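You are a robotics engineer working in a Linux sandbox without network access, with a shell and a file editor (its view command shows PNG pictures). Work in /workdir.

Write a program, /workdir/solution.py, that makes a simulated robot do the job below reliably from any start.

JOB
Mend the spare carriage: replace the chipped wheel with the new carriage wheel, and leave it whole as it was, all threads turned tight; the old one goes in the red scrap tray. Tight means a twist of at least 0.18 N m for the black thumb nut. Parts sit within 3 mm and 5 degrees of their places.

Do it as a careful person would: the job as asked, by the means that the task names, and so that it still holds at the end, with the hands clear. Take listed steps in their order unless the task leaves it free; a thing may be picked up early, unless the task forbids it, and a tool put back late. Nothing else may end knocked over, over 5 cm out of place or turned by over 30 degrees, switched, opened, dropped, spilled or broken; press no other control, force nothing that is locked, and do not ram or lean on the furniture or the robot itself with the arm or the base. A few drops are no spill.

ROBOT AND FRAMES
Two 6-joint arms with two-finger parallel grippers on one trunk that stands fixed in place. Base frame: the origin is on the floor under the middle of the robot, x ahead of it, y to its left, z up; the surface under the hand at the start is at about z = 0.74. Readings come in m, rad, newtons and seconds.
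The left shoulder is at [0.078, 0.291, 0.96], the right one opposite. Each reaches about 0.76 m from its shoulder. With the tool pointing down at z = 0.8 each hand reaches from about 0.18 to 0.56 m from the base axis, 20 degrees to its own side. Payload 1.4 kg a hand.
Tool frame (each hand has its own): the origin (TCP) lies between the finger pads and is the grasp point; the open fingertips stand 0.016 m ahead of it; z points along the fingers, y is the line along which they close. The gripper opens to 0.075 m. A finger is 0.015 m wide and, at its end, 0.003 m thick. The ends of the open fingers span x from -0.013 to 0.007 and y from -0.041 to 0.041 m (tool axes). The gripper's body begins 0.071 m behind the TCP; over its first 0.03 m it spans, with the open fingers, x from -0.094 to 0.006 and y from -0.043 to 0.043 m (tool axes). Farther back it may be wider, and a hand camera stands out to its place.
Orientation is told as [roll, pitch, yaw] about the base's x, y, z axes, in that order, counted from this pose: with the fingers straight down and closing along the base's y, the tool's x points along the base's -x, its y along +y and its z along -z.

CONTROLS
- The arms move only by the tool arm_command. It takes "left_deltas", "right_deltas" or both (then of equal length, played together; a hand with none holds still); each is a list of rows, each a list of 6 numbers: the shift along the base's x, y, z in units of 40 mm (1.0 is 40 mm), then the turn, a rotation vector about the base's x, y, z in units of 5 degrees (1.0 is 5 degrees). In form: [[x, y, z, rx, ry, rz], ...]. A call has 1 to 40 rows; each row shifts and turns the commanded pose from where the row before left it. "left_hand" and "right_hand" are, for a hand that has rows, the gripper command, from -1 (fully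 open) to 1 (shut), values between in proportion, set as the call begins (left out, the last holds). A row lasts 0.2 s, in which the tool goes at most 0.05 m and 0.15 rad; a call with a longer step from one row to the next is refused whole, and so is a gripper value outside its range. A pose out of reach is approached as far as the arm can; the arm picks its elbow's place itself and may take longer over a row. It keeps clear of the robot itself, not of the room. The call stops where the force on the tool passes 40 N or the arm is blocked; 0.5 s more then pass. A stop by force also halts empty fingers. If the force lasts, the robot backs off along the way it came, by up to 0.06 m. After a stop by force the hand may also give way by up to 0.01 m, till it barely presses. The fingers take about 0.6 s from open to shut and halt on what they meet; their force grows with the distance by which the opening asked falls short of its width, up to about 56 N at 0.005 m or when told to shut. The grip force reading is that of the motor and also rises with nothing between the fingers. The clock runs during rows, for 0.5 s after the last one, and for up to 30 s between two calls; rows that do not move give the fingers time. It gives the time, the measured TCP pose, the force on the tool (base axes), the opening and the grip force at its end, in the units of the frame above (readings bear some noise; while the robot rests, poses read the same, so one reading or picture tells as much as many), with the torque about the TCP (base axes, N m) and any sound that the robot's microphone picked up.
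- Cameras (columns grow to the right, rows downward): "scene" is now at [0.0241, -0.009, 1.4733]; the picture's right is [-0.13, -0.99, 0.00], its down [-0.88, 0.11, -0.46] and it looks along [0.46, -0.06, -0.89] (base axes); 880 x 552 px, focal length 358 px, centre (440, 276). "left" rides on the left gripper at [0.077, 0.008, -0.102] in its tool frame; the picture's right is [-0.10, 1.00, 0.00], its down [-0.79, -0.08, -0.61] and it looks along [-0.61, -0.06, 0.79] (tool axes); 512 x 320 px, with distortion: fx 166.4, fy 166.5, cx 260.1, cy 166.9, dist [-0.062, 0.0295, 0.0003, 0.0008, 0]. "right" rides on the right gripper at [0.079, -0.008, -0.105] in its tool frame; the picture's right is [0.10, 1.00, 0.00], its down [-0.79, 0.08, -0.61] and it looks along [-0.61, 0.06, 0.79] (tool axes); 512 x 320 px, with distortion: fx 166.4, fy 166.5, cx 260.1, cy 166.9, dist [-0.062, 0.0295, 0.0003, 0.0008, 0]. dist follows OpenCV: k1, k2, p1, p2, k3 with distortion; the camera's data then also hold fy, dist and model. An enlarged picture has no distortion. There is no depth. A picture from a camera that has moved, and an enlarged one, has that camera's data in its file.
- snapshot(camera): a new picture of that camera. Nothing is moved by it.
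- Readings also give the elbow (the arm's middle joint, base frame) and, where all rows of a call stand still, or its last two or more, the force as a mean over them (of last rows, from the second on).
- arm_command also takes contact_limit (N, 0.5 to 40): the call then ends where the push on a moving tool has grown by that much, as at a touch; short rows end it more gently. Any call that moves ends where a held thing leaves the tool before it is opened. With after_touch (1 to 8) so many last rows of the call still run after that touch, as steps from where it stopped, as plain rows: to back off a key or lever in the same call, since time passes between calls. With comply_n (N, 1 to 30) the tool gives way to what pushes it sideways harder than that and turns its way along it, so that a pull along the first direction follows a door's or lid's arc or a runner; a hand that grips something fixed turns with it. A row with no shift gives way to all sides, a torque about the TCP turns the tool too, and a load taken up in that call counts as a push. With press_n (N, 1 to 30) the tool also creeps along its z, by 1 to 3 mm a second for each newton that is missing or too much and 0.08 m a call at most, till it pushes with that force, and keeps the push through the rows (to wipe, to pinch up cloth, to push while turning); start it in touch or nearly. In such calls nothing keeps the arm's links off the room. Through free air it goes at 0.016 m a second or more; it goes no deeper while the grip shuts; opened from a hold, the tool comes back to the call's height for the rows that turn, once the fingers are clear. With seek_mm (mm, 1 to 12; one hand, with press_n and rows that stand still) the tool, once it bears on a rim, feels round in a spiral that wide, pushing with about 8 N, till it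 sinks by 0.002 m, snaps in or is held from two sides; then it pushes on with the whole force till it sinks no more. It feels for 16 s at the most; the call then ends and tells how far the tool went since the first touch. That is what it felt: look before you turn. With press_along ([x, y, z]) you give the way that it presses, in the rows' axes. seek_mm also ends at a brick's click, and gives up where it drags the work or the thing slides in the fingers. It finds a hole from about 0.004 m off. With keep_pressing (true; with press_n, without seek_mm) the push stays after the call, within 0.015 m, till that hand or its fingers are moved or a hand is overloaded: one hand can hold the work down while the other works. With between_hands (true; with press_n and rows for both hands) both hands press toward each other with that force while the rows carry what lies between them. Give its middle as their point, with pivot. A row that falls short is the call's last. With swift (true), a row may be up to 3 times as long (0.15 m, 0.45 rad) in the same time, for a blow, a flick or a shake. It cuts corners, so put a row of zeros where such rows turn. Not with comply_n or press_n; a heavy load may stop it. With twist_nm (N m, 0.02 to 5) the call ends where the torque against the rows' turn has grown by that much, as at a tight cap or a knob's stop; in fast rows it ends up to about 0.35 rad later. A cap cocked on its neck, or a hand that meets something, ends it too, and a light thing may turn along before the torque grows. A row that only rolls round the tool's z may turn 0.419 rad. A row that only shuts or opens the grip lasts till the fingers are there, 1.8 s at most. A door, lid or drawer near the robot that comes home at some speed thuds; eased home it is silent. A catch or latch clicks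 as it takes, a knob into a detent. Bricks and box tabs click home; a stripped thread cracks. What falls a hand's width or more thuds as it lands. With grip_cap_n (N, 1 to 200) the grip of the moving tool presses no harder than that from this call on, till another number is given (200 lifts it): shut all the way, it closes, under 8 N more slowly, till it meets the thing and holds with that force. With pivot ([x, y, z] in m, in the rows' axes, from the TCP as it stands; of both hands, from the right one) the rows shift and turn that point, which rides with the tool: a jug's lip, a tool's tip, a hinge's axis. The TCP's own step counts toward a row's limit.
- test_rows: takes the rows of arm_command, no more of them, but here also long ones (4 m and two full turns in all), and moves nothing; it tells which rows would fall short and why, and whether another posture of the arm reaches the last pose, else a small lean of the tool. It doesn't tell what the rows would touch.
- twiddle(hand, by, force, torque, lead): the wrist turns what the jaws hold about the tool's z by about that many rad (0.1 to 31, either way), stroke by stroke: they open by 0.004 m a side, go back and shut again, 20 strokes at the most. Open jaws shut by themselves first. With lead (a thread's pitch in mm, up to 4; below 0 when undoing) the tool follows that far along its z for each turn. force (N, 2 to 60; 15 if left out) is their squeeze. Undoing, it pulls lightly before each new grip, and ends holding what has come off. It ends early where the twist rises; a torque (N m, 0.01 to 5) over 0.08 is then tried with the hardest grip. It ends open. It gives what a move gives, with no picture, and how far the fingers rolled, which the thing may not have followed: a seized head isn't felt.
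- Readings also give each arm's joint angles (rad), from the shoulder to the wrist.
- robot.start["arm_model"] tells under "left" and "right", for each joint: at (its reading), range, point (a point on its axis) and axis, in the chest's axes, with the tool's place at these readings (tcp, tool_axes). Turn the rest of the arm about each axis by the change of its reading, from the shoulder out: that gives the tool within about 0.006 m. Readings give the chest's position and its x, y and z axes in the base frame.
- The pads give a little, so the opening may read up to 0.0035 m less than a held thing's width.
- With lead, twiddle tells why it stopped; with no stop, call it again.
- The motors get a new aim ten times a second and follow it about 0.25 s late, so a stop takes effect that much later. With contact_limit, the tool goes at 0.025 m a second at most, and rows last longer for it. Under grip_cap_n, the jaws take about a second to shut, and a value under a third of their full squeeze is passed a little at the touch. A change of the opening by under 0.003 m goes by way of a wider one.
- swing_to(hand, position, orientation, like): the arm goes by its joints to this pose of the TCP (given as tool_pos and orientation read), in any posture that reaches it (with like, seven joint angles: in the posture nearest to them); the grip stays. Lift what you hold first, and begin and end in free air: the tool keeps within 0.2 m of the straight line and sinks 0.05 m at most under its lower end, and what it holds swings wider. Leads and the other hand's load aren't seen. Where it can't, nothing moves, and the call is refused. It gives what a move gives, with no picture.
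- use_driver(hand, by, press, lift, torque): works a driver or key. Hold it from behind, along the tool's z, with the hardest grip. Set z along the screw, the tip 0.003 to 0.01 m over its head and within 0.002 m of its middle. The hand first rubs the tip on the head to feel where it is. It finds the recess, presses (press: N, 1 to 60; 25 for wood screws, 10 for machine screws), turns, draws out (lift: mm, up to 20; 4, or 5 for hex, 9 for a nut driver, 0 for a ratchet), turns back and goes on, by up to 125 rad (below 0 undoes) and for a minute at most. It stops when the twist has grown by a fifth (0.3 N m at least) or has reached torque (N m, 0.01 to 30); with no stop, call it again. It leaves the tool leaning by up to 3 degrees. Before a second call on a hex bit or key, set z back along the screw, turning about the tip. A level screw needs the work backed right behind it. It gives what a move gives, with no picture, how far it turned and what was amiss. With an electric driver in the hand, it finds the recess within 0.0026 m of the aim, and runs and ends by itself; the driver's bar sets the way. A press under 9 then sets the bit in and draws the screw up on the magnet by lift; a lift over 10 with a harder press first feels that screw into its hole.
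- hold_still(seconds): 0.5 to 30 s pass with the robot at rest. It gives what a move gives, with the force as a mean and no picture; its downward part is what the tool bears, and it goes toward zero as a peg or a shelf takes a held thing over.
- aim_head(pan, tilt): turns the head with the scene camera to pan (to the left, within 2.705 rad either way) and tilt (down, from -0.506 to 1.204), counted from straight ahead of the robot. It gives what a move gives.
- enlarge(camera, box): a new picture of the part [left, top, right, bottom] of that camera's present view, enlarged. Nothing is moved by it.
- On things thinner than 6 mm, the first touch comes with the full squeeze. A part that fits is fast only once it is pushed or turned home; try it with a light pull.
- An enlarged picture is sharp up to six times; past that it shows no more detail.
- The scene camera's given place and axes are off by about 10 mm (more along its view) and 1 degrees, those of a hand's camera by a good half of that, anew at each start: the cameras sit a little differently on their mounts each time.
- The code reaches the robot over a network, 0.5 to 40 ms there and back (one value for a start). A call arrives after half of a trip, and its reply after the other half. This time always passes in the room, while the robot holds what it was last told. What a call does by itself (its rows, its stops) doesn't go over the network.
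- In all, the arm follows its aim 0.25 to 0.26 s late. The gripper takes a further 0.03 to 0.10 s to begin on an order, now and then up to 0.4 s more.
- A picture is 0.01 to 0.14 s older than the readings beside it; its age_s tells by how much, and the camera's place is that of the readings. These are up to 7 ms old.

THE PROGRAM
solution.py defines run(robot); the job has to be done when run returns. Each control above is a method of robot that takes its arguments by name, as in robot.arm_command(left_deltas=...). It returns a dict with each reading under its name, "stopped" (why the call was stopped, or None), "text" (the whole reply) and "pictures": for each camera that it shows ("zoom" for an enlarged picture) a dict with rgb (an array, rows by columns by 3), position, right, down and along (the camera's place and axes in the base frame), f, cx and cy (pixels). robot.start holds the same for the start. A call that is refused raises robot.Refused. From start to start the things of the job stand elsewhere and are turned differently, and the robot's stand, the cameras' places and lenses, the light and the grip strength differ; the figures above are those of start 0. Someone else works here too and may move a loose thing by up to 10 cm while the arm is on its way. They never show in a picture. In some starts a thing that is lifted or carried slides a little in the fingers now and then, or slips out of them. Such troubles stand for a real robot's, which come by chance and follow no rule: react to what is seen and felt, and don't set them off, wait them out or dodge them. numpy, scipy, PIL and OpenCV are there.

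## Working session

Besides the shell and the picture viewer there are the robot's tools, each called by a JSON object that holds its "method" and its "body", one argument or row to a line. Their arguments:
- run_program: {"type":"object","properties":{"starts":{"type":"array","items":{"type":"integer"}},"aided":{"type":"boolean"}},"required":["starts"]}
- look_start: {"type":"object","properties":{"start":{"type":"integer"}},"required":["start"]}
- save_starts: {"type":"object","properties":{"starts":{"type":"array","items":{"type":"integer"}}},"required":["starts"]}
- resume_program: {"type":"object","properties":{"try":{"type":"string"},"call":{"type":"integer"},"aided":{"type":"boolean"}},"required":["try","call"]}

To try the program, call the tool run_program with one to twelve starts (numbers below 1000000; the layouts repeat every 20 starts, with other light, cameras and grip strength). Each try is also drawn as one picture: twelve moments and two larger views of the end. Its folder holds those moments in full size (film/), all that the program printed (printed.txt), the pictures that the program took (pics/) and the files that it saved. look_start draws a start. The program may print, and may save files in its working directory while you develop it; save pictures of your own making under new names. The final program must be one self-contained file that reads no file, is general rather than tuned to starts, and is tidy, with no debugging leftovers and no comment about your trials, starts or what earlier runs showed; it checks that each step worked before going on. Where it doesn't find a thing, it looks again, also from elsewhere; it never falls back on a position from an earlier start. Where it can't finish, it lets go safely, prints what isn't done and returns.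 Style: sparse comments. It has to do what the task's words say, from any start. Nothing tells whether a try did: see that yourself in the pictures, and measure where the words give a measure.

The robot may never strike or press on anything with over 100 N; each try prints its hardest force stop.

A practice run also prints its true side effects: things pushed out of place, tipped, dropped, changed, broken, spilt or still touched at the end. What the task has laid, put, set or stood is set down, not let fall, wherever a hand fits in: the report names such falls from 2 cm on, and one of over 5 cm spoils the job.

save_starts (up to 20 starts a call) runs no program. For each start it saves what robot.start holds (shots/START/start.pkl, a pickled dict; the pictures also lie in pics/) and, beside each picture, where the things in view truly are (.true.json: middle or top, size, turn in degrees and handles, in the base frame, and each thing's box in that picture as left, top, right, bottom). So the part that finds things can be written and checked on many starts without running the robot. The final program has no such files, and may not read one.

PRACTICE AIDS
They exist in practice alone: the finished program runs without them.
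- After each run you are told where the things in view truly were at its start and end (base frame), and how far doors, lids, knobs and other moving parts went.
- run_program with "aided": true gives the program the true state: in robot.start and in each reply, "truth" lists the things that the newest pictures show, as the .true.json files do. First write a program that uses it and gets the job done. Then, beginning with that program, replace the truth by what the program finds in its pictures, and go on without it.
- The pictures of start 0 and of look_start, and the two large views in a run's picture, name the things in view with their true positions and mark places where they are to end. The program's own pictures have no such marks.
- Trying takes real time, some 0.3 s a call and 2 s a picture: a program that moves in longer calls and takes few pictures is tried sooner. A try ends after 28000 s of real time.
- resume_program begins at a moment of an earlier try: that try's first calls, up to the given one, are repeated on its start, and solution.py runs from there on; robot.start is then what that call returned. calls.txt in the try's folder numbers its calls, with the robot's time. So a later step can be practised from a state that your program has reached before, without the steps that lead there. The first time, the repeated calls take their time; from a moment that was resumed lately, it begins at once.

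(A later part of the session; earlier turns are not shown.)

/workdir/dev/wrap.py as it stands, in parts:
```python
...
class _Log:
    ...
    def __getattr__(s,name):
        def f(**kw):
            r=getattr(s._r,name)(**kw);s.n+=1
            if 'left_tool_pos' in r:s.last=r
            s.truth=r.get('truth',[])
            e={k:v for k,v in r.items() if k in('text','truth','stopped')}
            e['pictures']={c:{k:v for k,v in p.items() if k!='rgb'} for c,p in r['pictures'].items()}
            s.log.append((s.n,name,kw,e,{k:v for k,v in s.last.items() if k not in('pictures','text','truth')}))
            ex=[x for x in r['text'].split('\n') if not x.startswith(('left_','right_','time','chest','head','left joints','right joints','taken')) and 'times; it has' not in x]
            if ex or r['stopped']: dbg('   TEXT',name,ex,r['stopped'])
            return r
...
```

```bash
cd /workdir; cut -c1-230 runs/010_start0/out.txt | sed 's/  */ /g' | head -90
```

```text
[10 13s] True [ 14.06 -2.84 -10.7 4.07 -3.77 10.84]
[13 16s] look 0.96 [ 5.99 9.8 -3.27 94.22 16.57 -42.69]
[13 16s] lean 0.2 1.4999999999999998
[16 22s] look 0.93 [ 0.38 1.27 0.7 5.02 -0.8 0.87]
[19 32s] undo 0 0.48 [-0.36 -0.59 -0.57] [0.43 2.71 1.39] 0.026 [ -1.6 1.5 -14.4] [([0.375, 0.092, 0.811], 128.0, 0), ([0.445, 0.021, 0.81], -45.0, 0)]
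[21 39s] undo 1 0.95 [0.54 0.79 1.77] [-0.66 1.7 3.17] 0.026 [-2.3 1. -8.5] [([0.375, 0.092, 0.812], -59.0, 0), ([0.445, 0.021, 0.81], -45.0, 0)]
[23 46s] undo 2 1.43 [0.84 0.18 0.65] [-0.32 1.85 2.32] 0.0267 [ -2.5 -0.1 -13.4] [([0.375, 0.092, 0.812], 113.0, 0), ([0.445, 0.021, 0.81], -45.0, 0)]
[25 54s] undo 3 1.91 [ 1.92 -0.64 1.32] [-0.03 2.13 3.19] 0.0269 [ -1. 0.5 -13.2] [([0.375, 0.092, 0.813], -75.0, 0), ([0.445, 0.021, 0.81], -45.0, 0)]
[27 61s] undo 4 2.39 [ 1.65 -0.03 0.88] [-0.05 1.72 2.64] 0.0265 [ -2. -0.1 -12.6] [([0.375, 0.092, 0.813], 97.0, 0), ([0.445, 0.021, 0.81], -45.0, 0)]
[29 69s] undo 5 2.86 [0.46 0.29 1.14] [-0.43 1.33 2.7 ] 0.0259 [ -1. 0.8 -11.9] [([0.375, 0.092, 0.814], -91.0, 0), ([0.445, 0.021, 0.81], -45.0, 0)]
[31 76s] undo 6 3.34 [0.95 0.87 0.18] [-0.33 1.34 1.88] 0.0263 [ -0.5 -0.1 -12. ] [([0.375, 0.092, 0.815], 83.0, 0), ([0.445, 0.021, 0.81], -45.0, 0)]
[33 84s] undo 7 3.82 [0.66 0.48 0.94] [-0.03 2.03 2.75] 0.0267 [ 0.3 0.1 -13.7] [([0.375, 0.092, 0.815], -105.0, 0), ([0.445, 0.021, 0.81], -45.0, 0)]
[35 91s] undo 8 4.3 [1.03 0.96 1.19] [-0.47 1.6 2.77] 0.0267 [ -2. 0.1 -14. ] [([0.375, 0.092, 0.816], 67.0, 0), ([0.445, 0.021, 0.81], -45.0, 0)]
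[37 99s] undo 9 4.77 [1.45 0.96 0.38] [-0.44 1.42 2.64] 0.0263 [ -1. -0.1 -10.4] [([0.375, 0.092, 0.816], -121.0, 0), ([0.445, 0.021, 0.81], -45.0, 0)]
[39 106s] undo 10 5.25 [1.16 0.56 1.6 ] [-0.53 1.92 3.38] 0.0258 [ -0.4 -1.1 -11.2] [([0.375, 0.092, 0.817], 52.0, 0), ([0.445, 0.021, 0.81], -45.0, 0)]
[41 114s] undo 11 5.73 [0.17 0.59 0.72] [-0.2 1.64 2.76] 0.0263 [ -0.1 -1. -11.7] [([0.375, 0.092, 0.818], -134.0, 0), ([0.445, 0.021, 0.81], -45.0, 0)]
[43 121s] undo 12 6.21 [0.75 0.77 0.43] [-0.56 1.64 13.03] 0.0267 [ 1.5 -1.2 -0.4] [([0.373, 0.093, 0.83], 38.0, 1), ([0.445, 0.021, 0.81], -45.0, 0)]
[46 126s] look 0.89 [-0.27 0.18 -1.16 3.39 1.31 -0.62]
[49 130s] down [-1.08 0.48 -2.41 8.61 12.24 -2.7 ] 0.0267 [-1.1 1.4 9.9] [([0.297, 0.169, 0.749], -44.0, 0), ([0.445, 0.021, 0.81], -45.0, 0)] [296.98 169.71 740. ]
[54 133s] [([0.297, 0.169, 0.748], -44.0, 0), ([0.445, 0.021, 0.81], -45.0, 0)]
[54 133s] lean 0.2 1.4999999999999998
[57 139s] look 0.95 [-0.08 0.44 0.94 0.02 2.2 0.05]
[60 149s] undo 0 0.48 [-0.63 -0.05 -2.14] [ 0.89 3.32 -0.14] 0.0262 [-1.2 0.4 -7.8] [([0.297, 0.169, 0.748], -44.0, 0), ([0.445, 0.021, 0.811], 127.0, 0)]
[62 156s] undo 1 0.95 [ 1.25 -0.69 2.26] [0.16 2.85 3.8 ] 0.0259 [-1.9 0.6 -8.9] [([0.297, 0.169, 0.748], -44.0, 0), ([0.445, 0.021, 0.812], -60.0, 0)]
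[64 164s] undo 2 1.43 [ 1.16 -1.28 1.8 ] [-0.52 2.37 3.7 ] 0.0266 [ -2.2 2.3 -11.1] [([0.297, 0.169, 0.748], -44.0, 0), ([0.445, 0.021, 0.812], 113.0, 0)]
[66 171s] undo 3 1.91 [ 1.35 -0.28 1.4 ] [-1.23 0.36 3.22] 0.0269 [-3.4 2.1 -7.3] [([0.297, 0.169, 0.748], -44.0, 0), ([0.445, 0.021, 0.813], -75.0, 0)]
[68 179s] undo 4 2.39 [1.14 0.01 1.93] [-0.53 1.77 3.06] 0.0266 [-4.4 3.2 -8.3] [([0.297, 0.169, 0.748], -44.0, 0), ([0.445, 0.021, 0.813], 96.0, 0)]
[70 186s] undo 5 2.86 [ 1.56 -1.09 1.28] [-0.27 2.03 2.79] 0.0259 [-2.6 2.6 -8.9] [([0.297, 0.169, 0.748], -44.0, 0), ([0.445, 0.021, 0.814], -92.0, 0)]
[72 194s] undo 6 3.34 [ 1.63 -0.1 1.04] [-0.25 2.65 2.46] 0.0262 [-1.9 1.6 -8.8] [([0.297, 0.169, 0.748], -44.0, 0), ([0.445, 0.021, 0.815], 81.0, 0)]
[74 201s] undo 7 3.82 [ 1.06 -0.19 1.48] [-0.05 2.24 3.47] 0.0267 [ 0.6 0. -8.7] [([0.297, 0.169, 0.748], -44.0, 0), ([0.445, 0.021, 0.815], -108.0, 0)]
[76 209s] undo 8 4.3 [1.45 0.41 0.34] [-0.68 1.52 2.38] 0.0267 [-0.7 1.5 -9.7] [([0.297, 0.169, 0.748], -44.0, 0), ([0.445, 0.021, 0.816], 63.0, 0)]
[78 216s] undo 9 4.77 [ 1.53 -0.3 0.37] [-0.06 2.54 2.29] 0.026 [-3.6 2. -8.5] [([0.297, 0.169, 0.748], -44.0, 0), ([0.445, 0.021, 0.816], -127.0, 0)]
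[80 224s] undo 10 5.25 [ 1.84 -0.7 0.23] [-0.46 2.14 1.55] 0.026 [-4. 2.7 -8.4] [([0.297, 0.169, 0.748], -44.0, 0), ([0.445, 0.021, 0.817], 48.0, 0)]
[82 231s] undo 11 5.73 [ 2.34 -1.42 0.64] [-0.24 2.35 1.96] 0.0266 [-4.9 3.3 -9.9] [([0.297, 0.169, 0.748], -44.0, 0), ([0.445, 0.021, 0.818], -139.0, 0)]
[84 239s] undo 12 6.21 [ 0.58 -0.88 -0.35] [ 0.1 0.23 10.92] 0.0269 [ 2.2 -1.4 -0.4] [([0.297, 0.169, 0.748], -44.0, 0), ([0.443, 0.019, 0.828], 32.0, 1)]
[87 243s] look 0.98 [-0.19 0.32 -1.84 2.44 -0.1 -0.38]
[90 249s] down [-0.36 -0.86 -3.78 3.93 5.97 -2.28] 0.0269 [-1.1 0.7 8.5] [([0.297, 0.169, 0.748], -44.0, 0), ([0.34, 0.208, 0.749], -36.0, 0)] [339.41 212.13 740. ]
[95 252s] [([0.297, 0.169, 0.748], -44.0, 0), ([0.34, 0.208, 0.748], -36.0, 0)]
[98 258s] look 0.93 [ 0.07 -1.41 1.19 -3.83 -1.31 -5.01]
[101 262s] at [-1.19 0.69 -0.18 0.6 1.41 -0.09] [0.1 0.6 1.1]
[103 264s] grip 0.0206 [-1.31 1.19 -0.85 1.59 3.22 -0.09] [([0.374, 0.092, 0.798], -45.0, 0)]
[104 264s] look 0.89 [-0.39 -0.93 0.95 -0.46 -2.4 -2.14]
[106 266s] lifted 0.0206 [-0.33 0.61 42.25 6.35 5.88 0.18] [-0.1 -0.3 -1.3] [([0.375, 0.092, 0.838], -45.0, 1)]
[108 269s] TEXT arm_command ["left hand out of reach, approached as far as the arm can: row 14 (row 14: the arm would meet the robot's body; short by 0.01 m and 0.0 rad)"] None
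[109 270s] TEXT arm_command ["left hand out of reach, approached as far as the arm can: row 1 (row 1: the arm would meet the robot's body; short by 0.007 m and 0.017 rad)", 'stopped in row 1 (left hand): the held thing left the
[109 270s] down [-0.63 0.46 23.63 3.69 1.04 -7.89] 0.0 [-0.6 -0.1 -0.6] [([0.257, 0.211, 0.744], -20.0, 0), ([0.445, 0.021, 0.797], -45.0, 0)] [254.56 212.13 740. ]
[114 273s] [([0.257, 0.211, 0.744], -20.0, 0)]
[117 280s] look 0.98 [ 1.18 0.44 -1.13 -1.17 -0.62 4.55]
[121 286s] at [ 0.27 0.54 2.94 -2.67 -3.92 0.23] [-0.1 -0.5 0.4]
[123 288s] grip 0.0204 [ 0.07 0.33 2.81 -4.31 -2.84 -0.17] [([0.445, 0.021, 0.798], -45.0, 0)]
[124 288s] look 0.97 [-1.51 -0.15 0.84 2.03 2.54 -2.4 ]
[126 290s] lifted 0.0204 [ 0.34 0.29 43.86 -0.63 2.08 1.45] [-1.5 -0.4 -0.5] [([0.446, 0.02, 0.836], -45.0, 0)]
[129 296s] TEXT arm_command ['stops so far: 1, the hardest at 40 N', 'stopped in row 6 (left hand): the force on the tool passed its limit at 40 N (the readings are from after the stop); the commanded pose is now the measured o
[129 296s] down [-2.53 1.02 0.74 2.04 8.61 -0.96] 0.0204 [ 0.4 -0.1 1.8] [([0.297, 0.253, 0.744], -19.0, 0)] [296.98 254.56 740. ]
[131 296s] TEXT arm_command ['stops so far: 1, the hardest at 40 N'] None
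[132 298s] TEXT arm_command ['stops so far: 1, the hardest at 40 N'] None
[133 299s] TEXT arm_command ['stops so far: 1, the hardest at 40 N'] None
[134 299s] [([0.257, 0.211, 0.744], -20.0, 0), ([0.297, 0.253, 0.744], -19.0, 0)]
[135 302s] TEXT arm_command ['stops so far: 1, the hardest at 40 N'] None
[136 305s] TEXT arm_command ['stops so far: 1, the hardest at 40 N'] None
[137 305s] look 0.95 [ 0.31 0.48 -0.63 1.6 -0.04 1.19]
[139 308s] TEXT arm_command ['stops so far: 1, the hardest at 40 N'] None
[140 310s] TEXT arm_command ['stops so far: 1, the hardest at 40 N'] None
[141 312s] TEXT arm_command ['stops so far: 1, the hardest at 40 N'] None
[141 312s] at [ 0.41 -1.53 0.62 -0.71 -2.69 -1.76] [-0.8 0.8 0. ]
[143 313s] TEXT arm_command ['stops so far: 1, the hardest at 40 N'] None
[143 313s] grip 0.0155 [ 0.4 -1.34 0.59 -2.9 -1.83 -4.17] [([0.41, 0.057, 0.802], -45.0, 0)]
[144 313s] look 0.92 [ 0.54 0.35 0.91 1.46 -2.47 1.51]
[146 316s] TEXT arm_command ['stops so far: 1, the hardest at 40 N'] None
[146 316s] lifted 0.0155 [-1.18 1.59 38.43 11.9 14.5 1.63] [ 0.3 0.8 -3.5] [([0.407, 0.059, 0.837], -45.0, 1)]
[148 319s] TEXT arm_command ['stops so far: 1, the hardest at 40 N'] None
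[149 321s] TEXT arm_command ['stops so far: 1, the hardest at 40 N'] None
[149 321s] down [-4.73 -0.39 -0.01 -1.01 9.74 0.28] 0.0155 [-3.2 -1.3 7.9] [([0.391, 0.279, 0.756], -45.0, 1)] [395.98 282.84 740. ]
[151 322s] TEXT arm_command ['stops so far: 1, the hardest at 40 N'] None
[152 323s] TEXT arm_command ['stops so far: 1, the hardest at 40 N'] None
[153 324s] TEXT arm_command ['stops so far: 1, the hardest at 40 N'] None
[154 324s] [([0.39, 0.279, 0.755], -45.0, 0)]
[155 328s] TEXT arm_command ['stops so far: 1, the hardest at 40 N'] None
[156 330s] TEXT arm_command ['stops so far: 1, the hardest at 40 N'] None
[157 330s] look 0.86 [-0.33 -0.81 -0.92 -2.55 4.1 -4.01]
[159 333s] TEXT arm_command ['stops so far: 1, the hardest at 40 N'] None
[160 336s] TEXT arm_command ['stops so far: 1, the hardest at 40 N'] None
[161 337s] TEXT arm_command ['stops so far: 1, the hardest at 40 N'] None
[161 337s] at [ 0.11 -3.02 5.05 -17.64 -1.36 -2.58] [-1.5 -1.9 3.3]
[163 339s] TEXT arm_command ['stops so far: 1, the hardest at 40 N'] None
[163 339s] grip 0.0375 [ 1.87 -0.9 4. -7.66 -11.1 2.22] [([0.343, 0.072, 0.779], -45.0, 0)]
[164 339s] look 0.78 [-0.25 -0.73 0.86 -2.32 -0.5 -1.48]
[166 341s] TEXT arm_command ['stops so far: 1, the hardest at 40 N'] None
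[166 341s] lifted 0.0375 [-0.43 1.84 43.4 8.52 6.2 -0.22] [-0.6 -0.1 -1. ] [([0.341, 0.076, 0.816], -45.0, 2)]
[168 344s] TEXT arm_command ["left hand out of reach, approached as far as the arm can: row 13 (row 13: the arm would meet the robot's body; short by 0.02 m and 0.0 rad)", 'stops so far: 1, the hardest at 40 N'] None
```

```bash
cd /workdir && cat > dev/o.sh <<'E'
#!/bin/bash
grep -v "TEXT arm_command \['stops so far[^']*'\] None" runs/$1/out.txt | sed 's/  */ /g; s/, /,/g; s/\[ /[/g; s/\([[ ,(-]\)0\./\1./g'
E
chmod +x dev/o.sh; sed -i "s/'taken'))/'taken','stops so far'))/" dev/wrap.py; dev/o.sh 010_start0 | tail -n +64 | cut -c1-420; echo; dev/o.sh 010_start18 | grep -v undo | cut -c1-330 | tail -n +6
```

```text
[161 337s] at [.11 -3.02 5.05 -17.64 -1.36 -2.58] [-1.5 -1.9 3.3]
[163 339s] grip .0375 [1.87 -.9 4. -7.66 -11.1 2.22] [([.343,.072,.779],-45.0,0)]
[164 339s] look .78 [-.25 -.73 .86 -2.32 -.5 -1.48]
[166 341s] lifted .0375 [-.43 1.84 43.4 8.52 6.2 -.22] [-.6 -.1 -1. ] [([.341,.076,.816],-45.0,2)]
[168 344s] TEXT arm_command ["left hand out of reach,approached as far as the arm can: row 13 (row 13: the arm would meet the robot's body; short by .02 m and .0 rad)",'stops so far: 1,the hardest at 40 N'] None
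[169 345s] TEXT arm_command ["left hand out of reach,approached as far as the arm can: row 1 (row 1: the arm would meet the robot's body; short by .008 m and .017 rad)",'stops so far: 1,the hardest at 40 N'] None
[169 345s] down [.69 .4 49.3 10.08 5.74 9.62] .0375 [.7 .4 .6] [([.213,.174,.794],-46.0,1)] [212.13 169.71 740. ]
[173 348s] TEXT arm_command ["left hand out of reach,approached as far as the arm can: row 1 (row 1: the arm would meet the robot's body; short by .01 m and .017 rad)",'stops so far: 1,the hardest at 40 N'] None
[174 348s] [([.215,.17,.747],-46.0,0)]
[177 351s] over [267. 101. 740.] [([.267,.101,.747],104.0,0),([.426,-.01,.779],-45.0,0),([.477,.041,.779],-45.0,0),([.395,.123,.779],-45.0,0)]
[178 352s] TEXT arm_command ["left hand out of reach,approached as far as the arm can: row 3 (row 3: the arm would meet the robot's body; short by .011 m and .017 rad)",'stops so far: 1,the hardest at 40 N'] None
[179 353s] TEXT arm_command ["left hand out of reach,approached as far as the arm can: row 1 (row 1: the arm would meet the robot's body; short by .007 m and .017 rad)",'stops so far: 1,the hardest at 40 N'] None
[181 354s] grip .0365 [-.82 -.99 10.79 .14 -.09 -2. ] [([.267,.103,.747],92.0,1),([.426,-.01,.779],-45.0,0),([.477,.041,.779],-45.0,0),([.395,.123,.779],-45.0,0)]
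[185 358s] look .78 [-.24 .01 -.5 2.93 -.63 1.08]
[186 358s] hold error [-1.31 .98 . ] [([.338,.075,.813],96.0,2),([.426,-.01,.779],-45.0,0),([.477,.041,.779],-45.0,0),([.395,.123,.779],-45.0,0)]
[188 363s] True [.02 .23 29.98 -.22 3.13 -2.69] [343.65 72.12 772. ] [([.343,.074,.809],96.0,1),([.426,-.01,.779],-45.0,0),([.477,.041,.779],-45.0,0),([.395,.123,.779],-45.0,0)]
[189 366s] put [-.09 -.62 20.16 -4.81 -3.75 -.74] [-1.8 1.8 19.8] [([.343,.074,.802],97.0,1),([.426,-.01,.779],-45.0,0),([.477,.041,.779],-45.0,0),([.395,.123,.779],-45.0,0)]
[191 371s] wiggled .004 [.37 -.96 -1.43 -9.1 -3.39 3.45] [-.1 . 3.4] [([.344,.073,.779],97.0,1),([.426,-.01,.779],-45.0,0),([.477,.041,.779],-45.0,0),([.395,.123,.779],-45.0,0)]
[196 374s] look .89 [.12 .02 -.82 -.8 4.89 .52]
[196 374s] left [343.65 72.12 772. ] [([.344,.073,.779],97.0,0),([.426,-.01,.779],-45.0,0),([.477,.041,.779],-45.0,0),([.395,.123,.779],-45.0,0)]
[199 378s] over [391.25 282.45 740. ] [([.39,.279,.755],-45.0,0)]
[203 384s] grip .0155 [-.28 -.27 1.06 .91 -.3 -1.4 ] [([.392,.281,.755],-45.0,0)]
[207 388s] hold error [.59 1.81 . ] [([.409,.059,.841],-45.0,1)]
[209 393s] True [-.35 .33 35.08 2.82 2.05 .67] [410.12 56.57 787. ] [([.41,.058,.835],-45.0,1)]
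[210 396s] put [.41 -1.07 .77 -5.99 -6.13 -1.41] [-.4 .5 .3] [([.411,.057,.802],-45.0,0)]
[212 400s] wiggled .004 [1. -.98 1.04 -6.58 -8.3 -.17] [-1.8 . -.1] [([.411,.057,.802],-45.0,0)]
[217 403s] look .91 [-.67 -.21 -.59 3.5 -9.16 .62]
[217 403s] left [410.12 56.57 787. ] [([.411,.057,.802],-45.0,0)]
[220 408s] over [294.46 255.58 740. ] [([.257,.211,.744],-20.0,0),([.297,.253,.744],-19.0,0)]
[223 414s] TEXT arm_command ["left hand out of reach,approached as far as the arm can: row 3 (row 3: the arm would meet the robot's body; short by .003 m and .017 rad)",'stops so far: 1,the hardest at 40 N'] None
[224 415s] TEXT arm_command ["left hand out of reach,approached as far as the arm can: row 1 (row 1: the arm would meet the robot's body; short by .006 m and .017 rad)",'stops so far: 1,the hardest at 40 N'] None
[226 417s] grip .0 [2.82 -.27 4.88 -3.51 -9.63 1.83] [([.257,.211,.744],-20.0,0),([.297,.251,.744],-19.0,0)]
[230 421s] look .98 [.92 1.76 1.75 1.94 -2.14 5.1 ]
[231 421s] Traceback (most recent call last):
 File "solution.py",line 678,in run
 try: _run(_R)
 ~~~~^^^^
 File "solution.py",line 644,in run
 for p in J.collars[::-1]:J.pick(p,2);J.put_on(p,.03)
 ~~~~~~~~^^^^^^^
 File "solution.py",line 607,in put_on
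 t=min((np.array(t[0]) for t in tru(p.name)),key=lambda t:np.linalg.norm((t-P)[:2]))
ValueError: min() iterable argument is empty


[49 129s] down [-2.5 -.56 -1.75 .4 5.01 1.66] .0267 [-1.9 -.2 9. ] [([.329,.203,.748],-46.0,0),([.481,.057,.81],-45.0,0)] [332.34 205.06 740. ]
[54 133s] [([.329,.203,.748],-46.0,0),([.481,.057,.81],-45.0,0)]
[54 133s] lean .24000000000000002 1.4999999999999998
[57 138s] look .97 [-1.45 1.67 -1.71 .3 .54 3.04]
[86 240s] look .97 [.67 -.02 .15 3.35 1.99 -2.03]
[89 245s] down [-.96 .33 -2.2 5.52 10.58 -1.11] .0267 [-.5 .1 6.3] [([.329,.203,.748],-46.0,0),([.373,.245,.749],-32.0,0)] [374.77 247.49 740. ]
[94 248s] [([.329,.203,.748],-46.0,0),([.373,.245,.748],-32.0,0),([.378,.612,.748],-135.0,0)]
[97 254s] look .93 [-.05 -1.06 .83 -5. -1.27 -2.36]
[100 258s] at [.15 -.09 2.09 .41 .3 -2.25] [-.6 . .6]
[102 259s] grip .0208 [-.26 -.43 1.61 1.23 -2.24 -1.85] [([.41,.127,.798],-45.0,0)]
[103 259s] look .9 [.22 .1 .43 -1.16 -1.86 .16]
[105 262s] lifted .0208 [1.1 .7 44.45 .42 3.45 1.7 ] [-.4 -.3 -1.2] [([.41,.127,.84],-45.0,0)]
[108 267s] down [-3.53 .12 -.38 .85 8.85 -3.87] .0208 [-2.5 .8 11.6] [([.286,.247,.745],-32.0,0),([.481,.057,.797],-45.0,0)] [289.91 247.49 740. ]
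[113 270s] [([.286,.247,.744],-32.0,0)]
[116 276s] look .98 [-.68 .84 -.94 2.85 1.39 -.67]
[120 283s] at [-.37 -.58 2.64 -2.97 -4.15 .71] [-.1 .4 1.1]
[122 284s] grip .0208 [-.58 -.48 1.5 -2. -2.39 .71] [([.481,.057,.797],-45.0,0)]
[123 284s] look .97 [.65 .47 .13 2.71 .33 1.48]
[125 287s] lifted .0208 [-.66 .89 42.95 3.49 6.58 -.26] [-.6 1.2 -.6] [([.479,.057,.839],-45.0,1)]
[128 292s] down [-3.42 .39 -1.93 .92 1.72 .65] .0208 [-1.8 -1.2 6.5] [([.329,.287,.745],-17.0,0)] [332.34 289.91 740. ]
[133 296s] [([.286,.247,.744],-32.0,0),([.329,.287,.744],-17.0,0)]
[136 302s] look .95 [-.39 -1.82 -.14 -2.59 -.31 -1.35]
[140 308s] at [.6 -1.43 1.62 -5.11 -2.94 5.32] [.2 -.6 .3]
[142 310s] grip .0157 [-.83 -1.9 .54 -1.01 -1.31 3.78] [([.445,.092,.802],-45.0,0)]
[143 310s] look .91 [1.16 1.42 .28 -4.82 .99 .11]
[145 312s] lifted .0157 [-1.65 .74 36.99 8.02 14.06 .25] [.4 .1 -2.7] [([.442,.093,.837],-45.0,1)]
[148 317s] TEXT arm_command ['stopped in row 2 (left hand): the held thing left the tool; the commanded pose is now the measured one'] stopped in row 2 (left hand): the held thing left the tool; the commanded pose is now the measured one
[148 317s] down [.93 -.45 19.43 -1.58 -4.25 .1 ] .0 [-.3 . 1.3] [([.429,.316,.755],-45.0,0)] [431.34 318.2 740. ]
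[153 320s] [([.429,.315,.755],-45.0,0)]
[156 326s] look .84 [-1.07 -.86 .47 3.7 1.82 -.99]
[160 333s] at [-1.6 -.86 14.01 -5.06 3.73 -1.98] [-3.2 -.2 9.2]
[162 335s] grip .0078 [1.26 .63 12.69 -6.28 -9.76 -7.95] [([.379,.108,.779],-76.0,0)]
[163 335s] look .8 [-.4 -1.2 .18 -2.01 -.73 -1.43]
[165 337s] lifted .0078 [.05 -.28 13.79 -5.94 -5.97 -6.39] [.7 -1.1 -24.3] [([.379,.108,.779],-76.0,0)]
[167 338s] TEXT arm_command ['stops so far: 1,the hardest at 46 N','stopped in row 5 (left hand): the force on the tool passed its limit at 46 N (the readings are from after the stop); the commanded pose is now the measured one'] stopped in row 5 (left hand): the force on the tool passed its limit at 46 N (the readings are from 
[168 345s] TEXT arm_command ['stops so far: 2,the hardest at 46 N','stopped in row 31 (left hand): the force on the tool passed its limit at 45 N (the readings are from after the stop); the commanded pose is now the measured one'] stopped in row 31 (left hand): the force on the tool passed its limit at 45 N (the readings are fro
[168 345s] down [167.4 -54.48 31.92 -198.14 -444.98 133.69] .0081 [-1.8 1.1 5. ] [([.379,.108,.779],-80.0,2)] [205.06 162.63 740. ]
[172 349s] TEXT arm_command ["left hand out of reach,approached as far as the arm can: row 7 (row 7: the arm would meet the robot's body; short by .014 m and .035 rad)",'stops so far: 2,the hardest at 46 N'] None
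[173 349s] [([.379,.108,.779],-87.0,0)]
[176 352s] over [278. 152. 740.] [([.2,.201,.747],-2.0,0),([.461,.026,.779],-45.0,0),([.43,.158,.779],-45.0,0)]
[176 352s] MOVED
[177 354s] TEXT arm_command ["left hand out of reach,approached as far as the arm can: row 7 (row 7: the arm would meet the robot's body; short by .01 m and .0 rad)",'stops so far: 2,the hardest at 46 N'] None
[178 355s] TEXT arm_command ["left hand out of reach,approached as far as the arm can: row 1 (row 1: the arm would meet the robot's body; short by .013 m and .0 rad)",'stops so far: 2,the hardest at 46 N'] None
[179 356s] TEXT arm_command ["left hand out of reach,approached as far as the arm can: row 1 (row 1: the arm would meet the robot's body; short by .007 m and .017 rad)",'stops so far: 2,the hardest at 46 N'] None
[181 357s] grip .0 [14.52 -11.78 108.18 -4.71 5.98 11.27] [([.2,.201,.747],-2.0,0),([.461,.026,.779],-45.0,0),([.43,.158,.779],-45.0,0)]
[185 361s] look .89 [-.11 -.42 -.61 -1.01 -.86 -.67]
[186 361s] hold error [56.25 50.5 -. ] [([.2,.201,.747],-2.0,0),([.461,.026,.779],-45.0,0),([.43,.158,.779],-45.0,0)]
[189 369s] False [.94 -.29 30.74 -.21 -.76 -.14] [379.01 107.48 772. ] [([.2,.201,.747],-2.0,0),([.461,.026,.779],-45.0,0),([.43,.158,.779],-45.0,0)]
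[190 372s] put [-.99 -.39 -4.87 .61 -1.19 -2.94] [.8 -.2 . ] [([.2,.201,.747],-2.0,0),([.461,.026,.779],-45.0,0),([.43,.158,.779],-45.0,0)]
[192 376s] wiggled .004 [.15 -.53 -2.28 -4. -3.06 1.51] [1.2 -.9 -.2] [([.2,.201,.747],-2.0,0),([.461,.026,.779],-45.0,0),([.43,.158,.779],-45.0,0)]
[197 379s] look .77 [.89 1.97 -.74 2.89 3.68 3.36]
[197 379s] left [379.01 107.48 772. ] [([.2,.201,.747],-2.0,0),([.461,.026,.779],-45.0,0),([.512,.076,.779],-45.0,0),([.43,.158,.779],-45.0,0)]
[200 384s] over [432.27 317.75 740. ] [([.429,.315,.755],-45.0,0)]
[204 389s] grip .0157 [-2.43 -.17 -1.3 .19 7.92 4.47] [([.43,.317,.755],-45.0,0)]
[208 393s] hold error [-1.11 1.02 . ] [([.442,.093,.839],-45.0,0)]
[210 398s] True [.67 .14 35.45 -1.31 2.19 -2.6 ] [445.48 91.92 787. ] [([.444,.092,.836],-45.0,0)]
[211 401s] put [.01 -1.17 1.76 -2.17 -6.53 1.42] [2.9 -.4 3.3] [([.445,.092,.802],-45.0,1)]
[213 405s] wiggled .004 [1.44 -1.03 2.3 -5.45 -13.07 1.72] [-.8 .7 .2] [([.446,.091,.803],-45.0,1)]
[215 410s] wiggled .008 [.94 .19 1.8 -2.7 -8.79 2.59] [-1.4 1.1 -.9] [([.445,.093,.803],-45.0,1)]
[220 413s] look .88 [-.49 -1.12 .65 3.09 -4.34 -1.73]
[220 413s] left [445.48 91.92 787. ] [([.445,.093,.802],-45.0,0)]
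[223 417s] over [328.92 290.3 740. ] [([.286,.247,.744],-32.0,0),([.329,.287,.744],-17.0,0)]
[228 425s] grip .0208 [-3.24 .04 -1.65 .3 9.43 .96] [([.329,.29,.745],-17.0,0)]
[232 430s] look .97 [.64 .61 -.01 1.94 .18 4.09]
[233 430s] hold error [1.93 -.53 . ] [([.483,.058,.836],-45.0,1)]
[236 438s] False [.47 .15 31.41 1.38 .78 2.07] [480.83 56.57 793. ] [([.479,.056,.827],-45.0,1)]
[237 440s] put [-.18 -.35 1.29 3.46 -3.82 -1.98] [.4 .2 5.6] [([.48,.056,.798],-45.0,1)]
[239 445s] wiggled .004 [.83 -1.32 1.51 -2.87 -7.17 -.95] [-3.3 1.7 1.7] [([.481,.056,.798],-45.0,1)]
[244 448s] look .99 [-1.3 -1.54 -.62 1.84 -.44 -2.4 ]
[244 448s] left [480.83 56.57 793. ] [([.481,.056,.797],-45.0,0)]
[247 452s] over [286.38 247.61 740. ] [([.286,.247,.744],-32.0,0)]
[252 460s] grip .0208 [-.22 -.22 -.87 1.5 1.85 5.62] [([.286,.249,.745],-32.0,0)]
[256 464s] look .85 [1.37 1.52 1.02 -4.18 -2.19 1.36]
[257 464s] hold error [-1.37 1.33 . ] [([.41,.131,.834],-45.0,0)]
[258 467s] True [-.01 .37 29. -.38 .82 -1.94] [410.12 127.28 793. ] [([.408,.128,.825],-45.0,1)]
[259 469s] put [-.73 -.29 18.13 1.25 .15 -1.55] [-1.2 .5 14.7] [([.408,.128,.814],-45.0,1)]
[261 474s] wiggled .004 [.4 -.87 1.38 -3.86 -6.32 -1.97] [.1 -.2 6. ] [([.409,.128,.798],-45.0,0)]
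[266 477s] look .89 [-.55 -.08 -.36 .8 .8 .06]
[266 477s] left [410.12 127.28 793. ] [([.409,.128,.797],-45.0,0),([.481,.056,.797],-45.0,0)]
[266 477s] cap 12 top 1.2
[269 481s] over [373.81 247.81 740. ] [([.329,.203,.748],-46.0,0),([.373,.245,.748],-32.0,0),([.378,.612,.748],-135.0,0)]
[273 486s] grip .0267 [1.8 .55 1.16 1.62 -5.04 3.89] [([.329,.203,.748],-46.0,0),([.373,.248,.748],-32.0,0),([.378,.612,.748],-135.0,0)]
[277 491s] look .99 [.59 .07 -.22 .66 1.46 .3 ]
[278 491s] hold error [-2.11 1.89 . ] [([.329,.203,.748],-46.0,0),([.479,.058,.84],-53.0,0)]
[281 499s] False [-.38 -.67 20.51 2.72 2.61 .34] [480.83 56.57 802. ] [([.329,.203,.748],-46.0,0),([.479,.056,.829],-53.0,1)]
[282 500s] put [-1.01 1.24 9.37 -.14 .6 -2.2 ] [-.7 -.6 3.9] [([.329,.203,.748],-46.0,0),([.478,.056,.819],-53.0,1)]
[284 505s] wiggled .004 [1.29 .67 8.84 -2.05 -10.9 -1.11] [-3.1 .8 . ] [([.329,.203,.748],-46.0,0),([.481,.057,.818],-53.0,0)]
[286 507s] TEXT arm_command ['stops so far: 2,the hardest at 46 N','stopped in row 11 (left hand): the held thing left the tool; the commanded pose is now the measured one'] stopped in row 11 (left hand): the held thing left the tool; the commanded pose is now the measured one
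[286 507s] backturn [17.26 11.66 8.5 57.09 -58.35 -358.07] .0 39.2 [2.6 -.8 1.1] [.03 .01 .02] .0 [([.329,.203,.748],-46.0,0),([.481,.057,.818],-59.0,0)]
[286 507s] Traceback (most recent call last):
 File "solution.py",line 678,in run
 try: _run(_R)
 ~~~~^^^^
 File "solution.py",line 647,in run
 J.pick(p,3);J.put_on(p,.022);J.screw(p,float(cap),top)
 ~~~~~~~^^^^^^^^^^^^^^^^^^
 File "solution.py",line 626,in screw
 A.send(A.led(arc(H,-H,dz-.004,dz-.004,.14)));rep('first',g(-H));dz-=rise
 ~~~~~~^^^^^^^^^^^^^^^^^^^^^^^^^^^^^^^^^^^^^^
 File "solution.py",line 408,in send
 reply = self.call('arm_command',**options)
 File "solution.py",line 393,in call
 self.reading = getattr(self.robot,name)(**options)
 ~~~~~~~~~~~~~~~~~~~~~~~~~^^^^^^^^^^^
 File "solution.py",line 657,in f
 r=getattr(s._r,name)(**kw);s.n+=1
 ~~~~~~~~~~~~^^
Refused: row 1 steps farther than a row can; nothing moved
```

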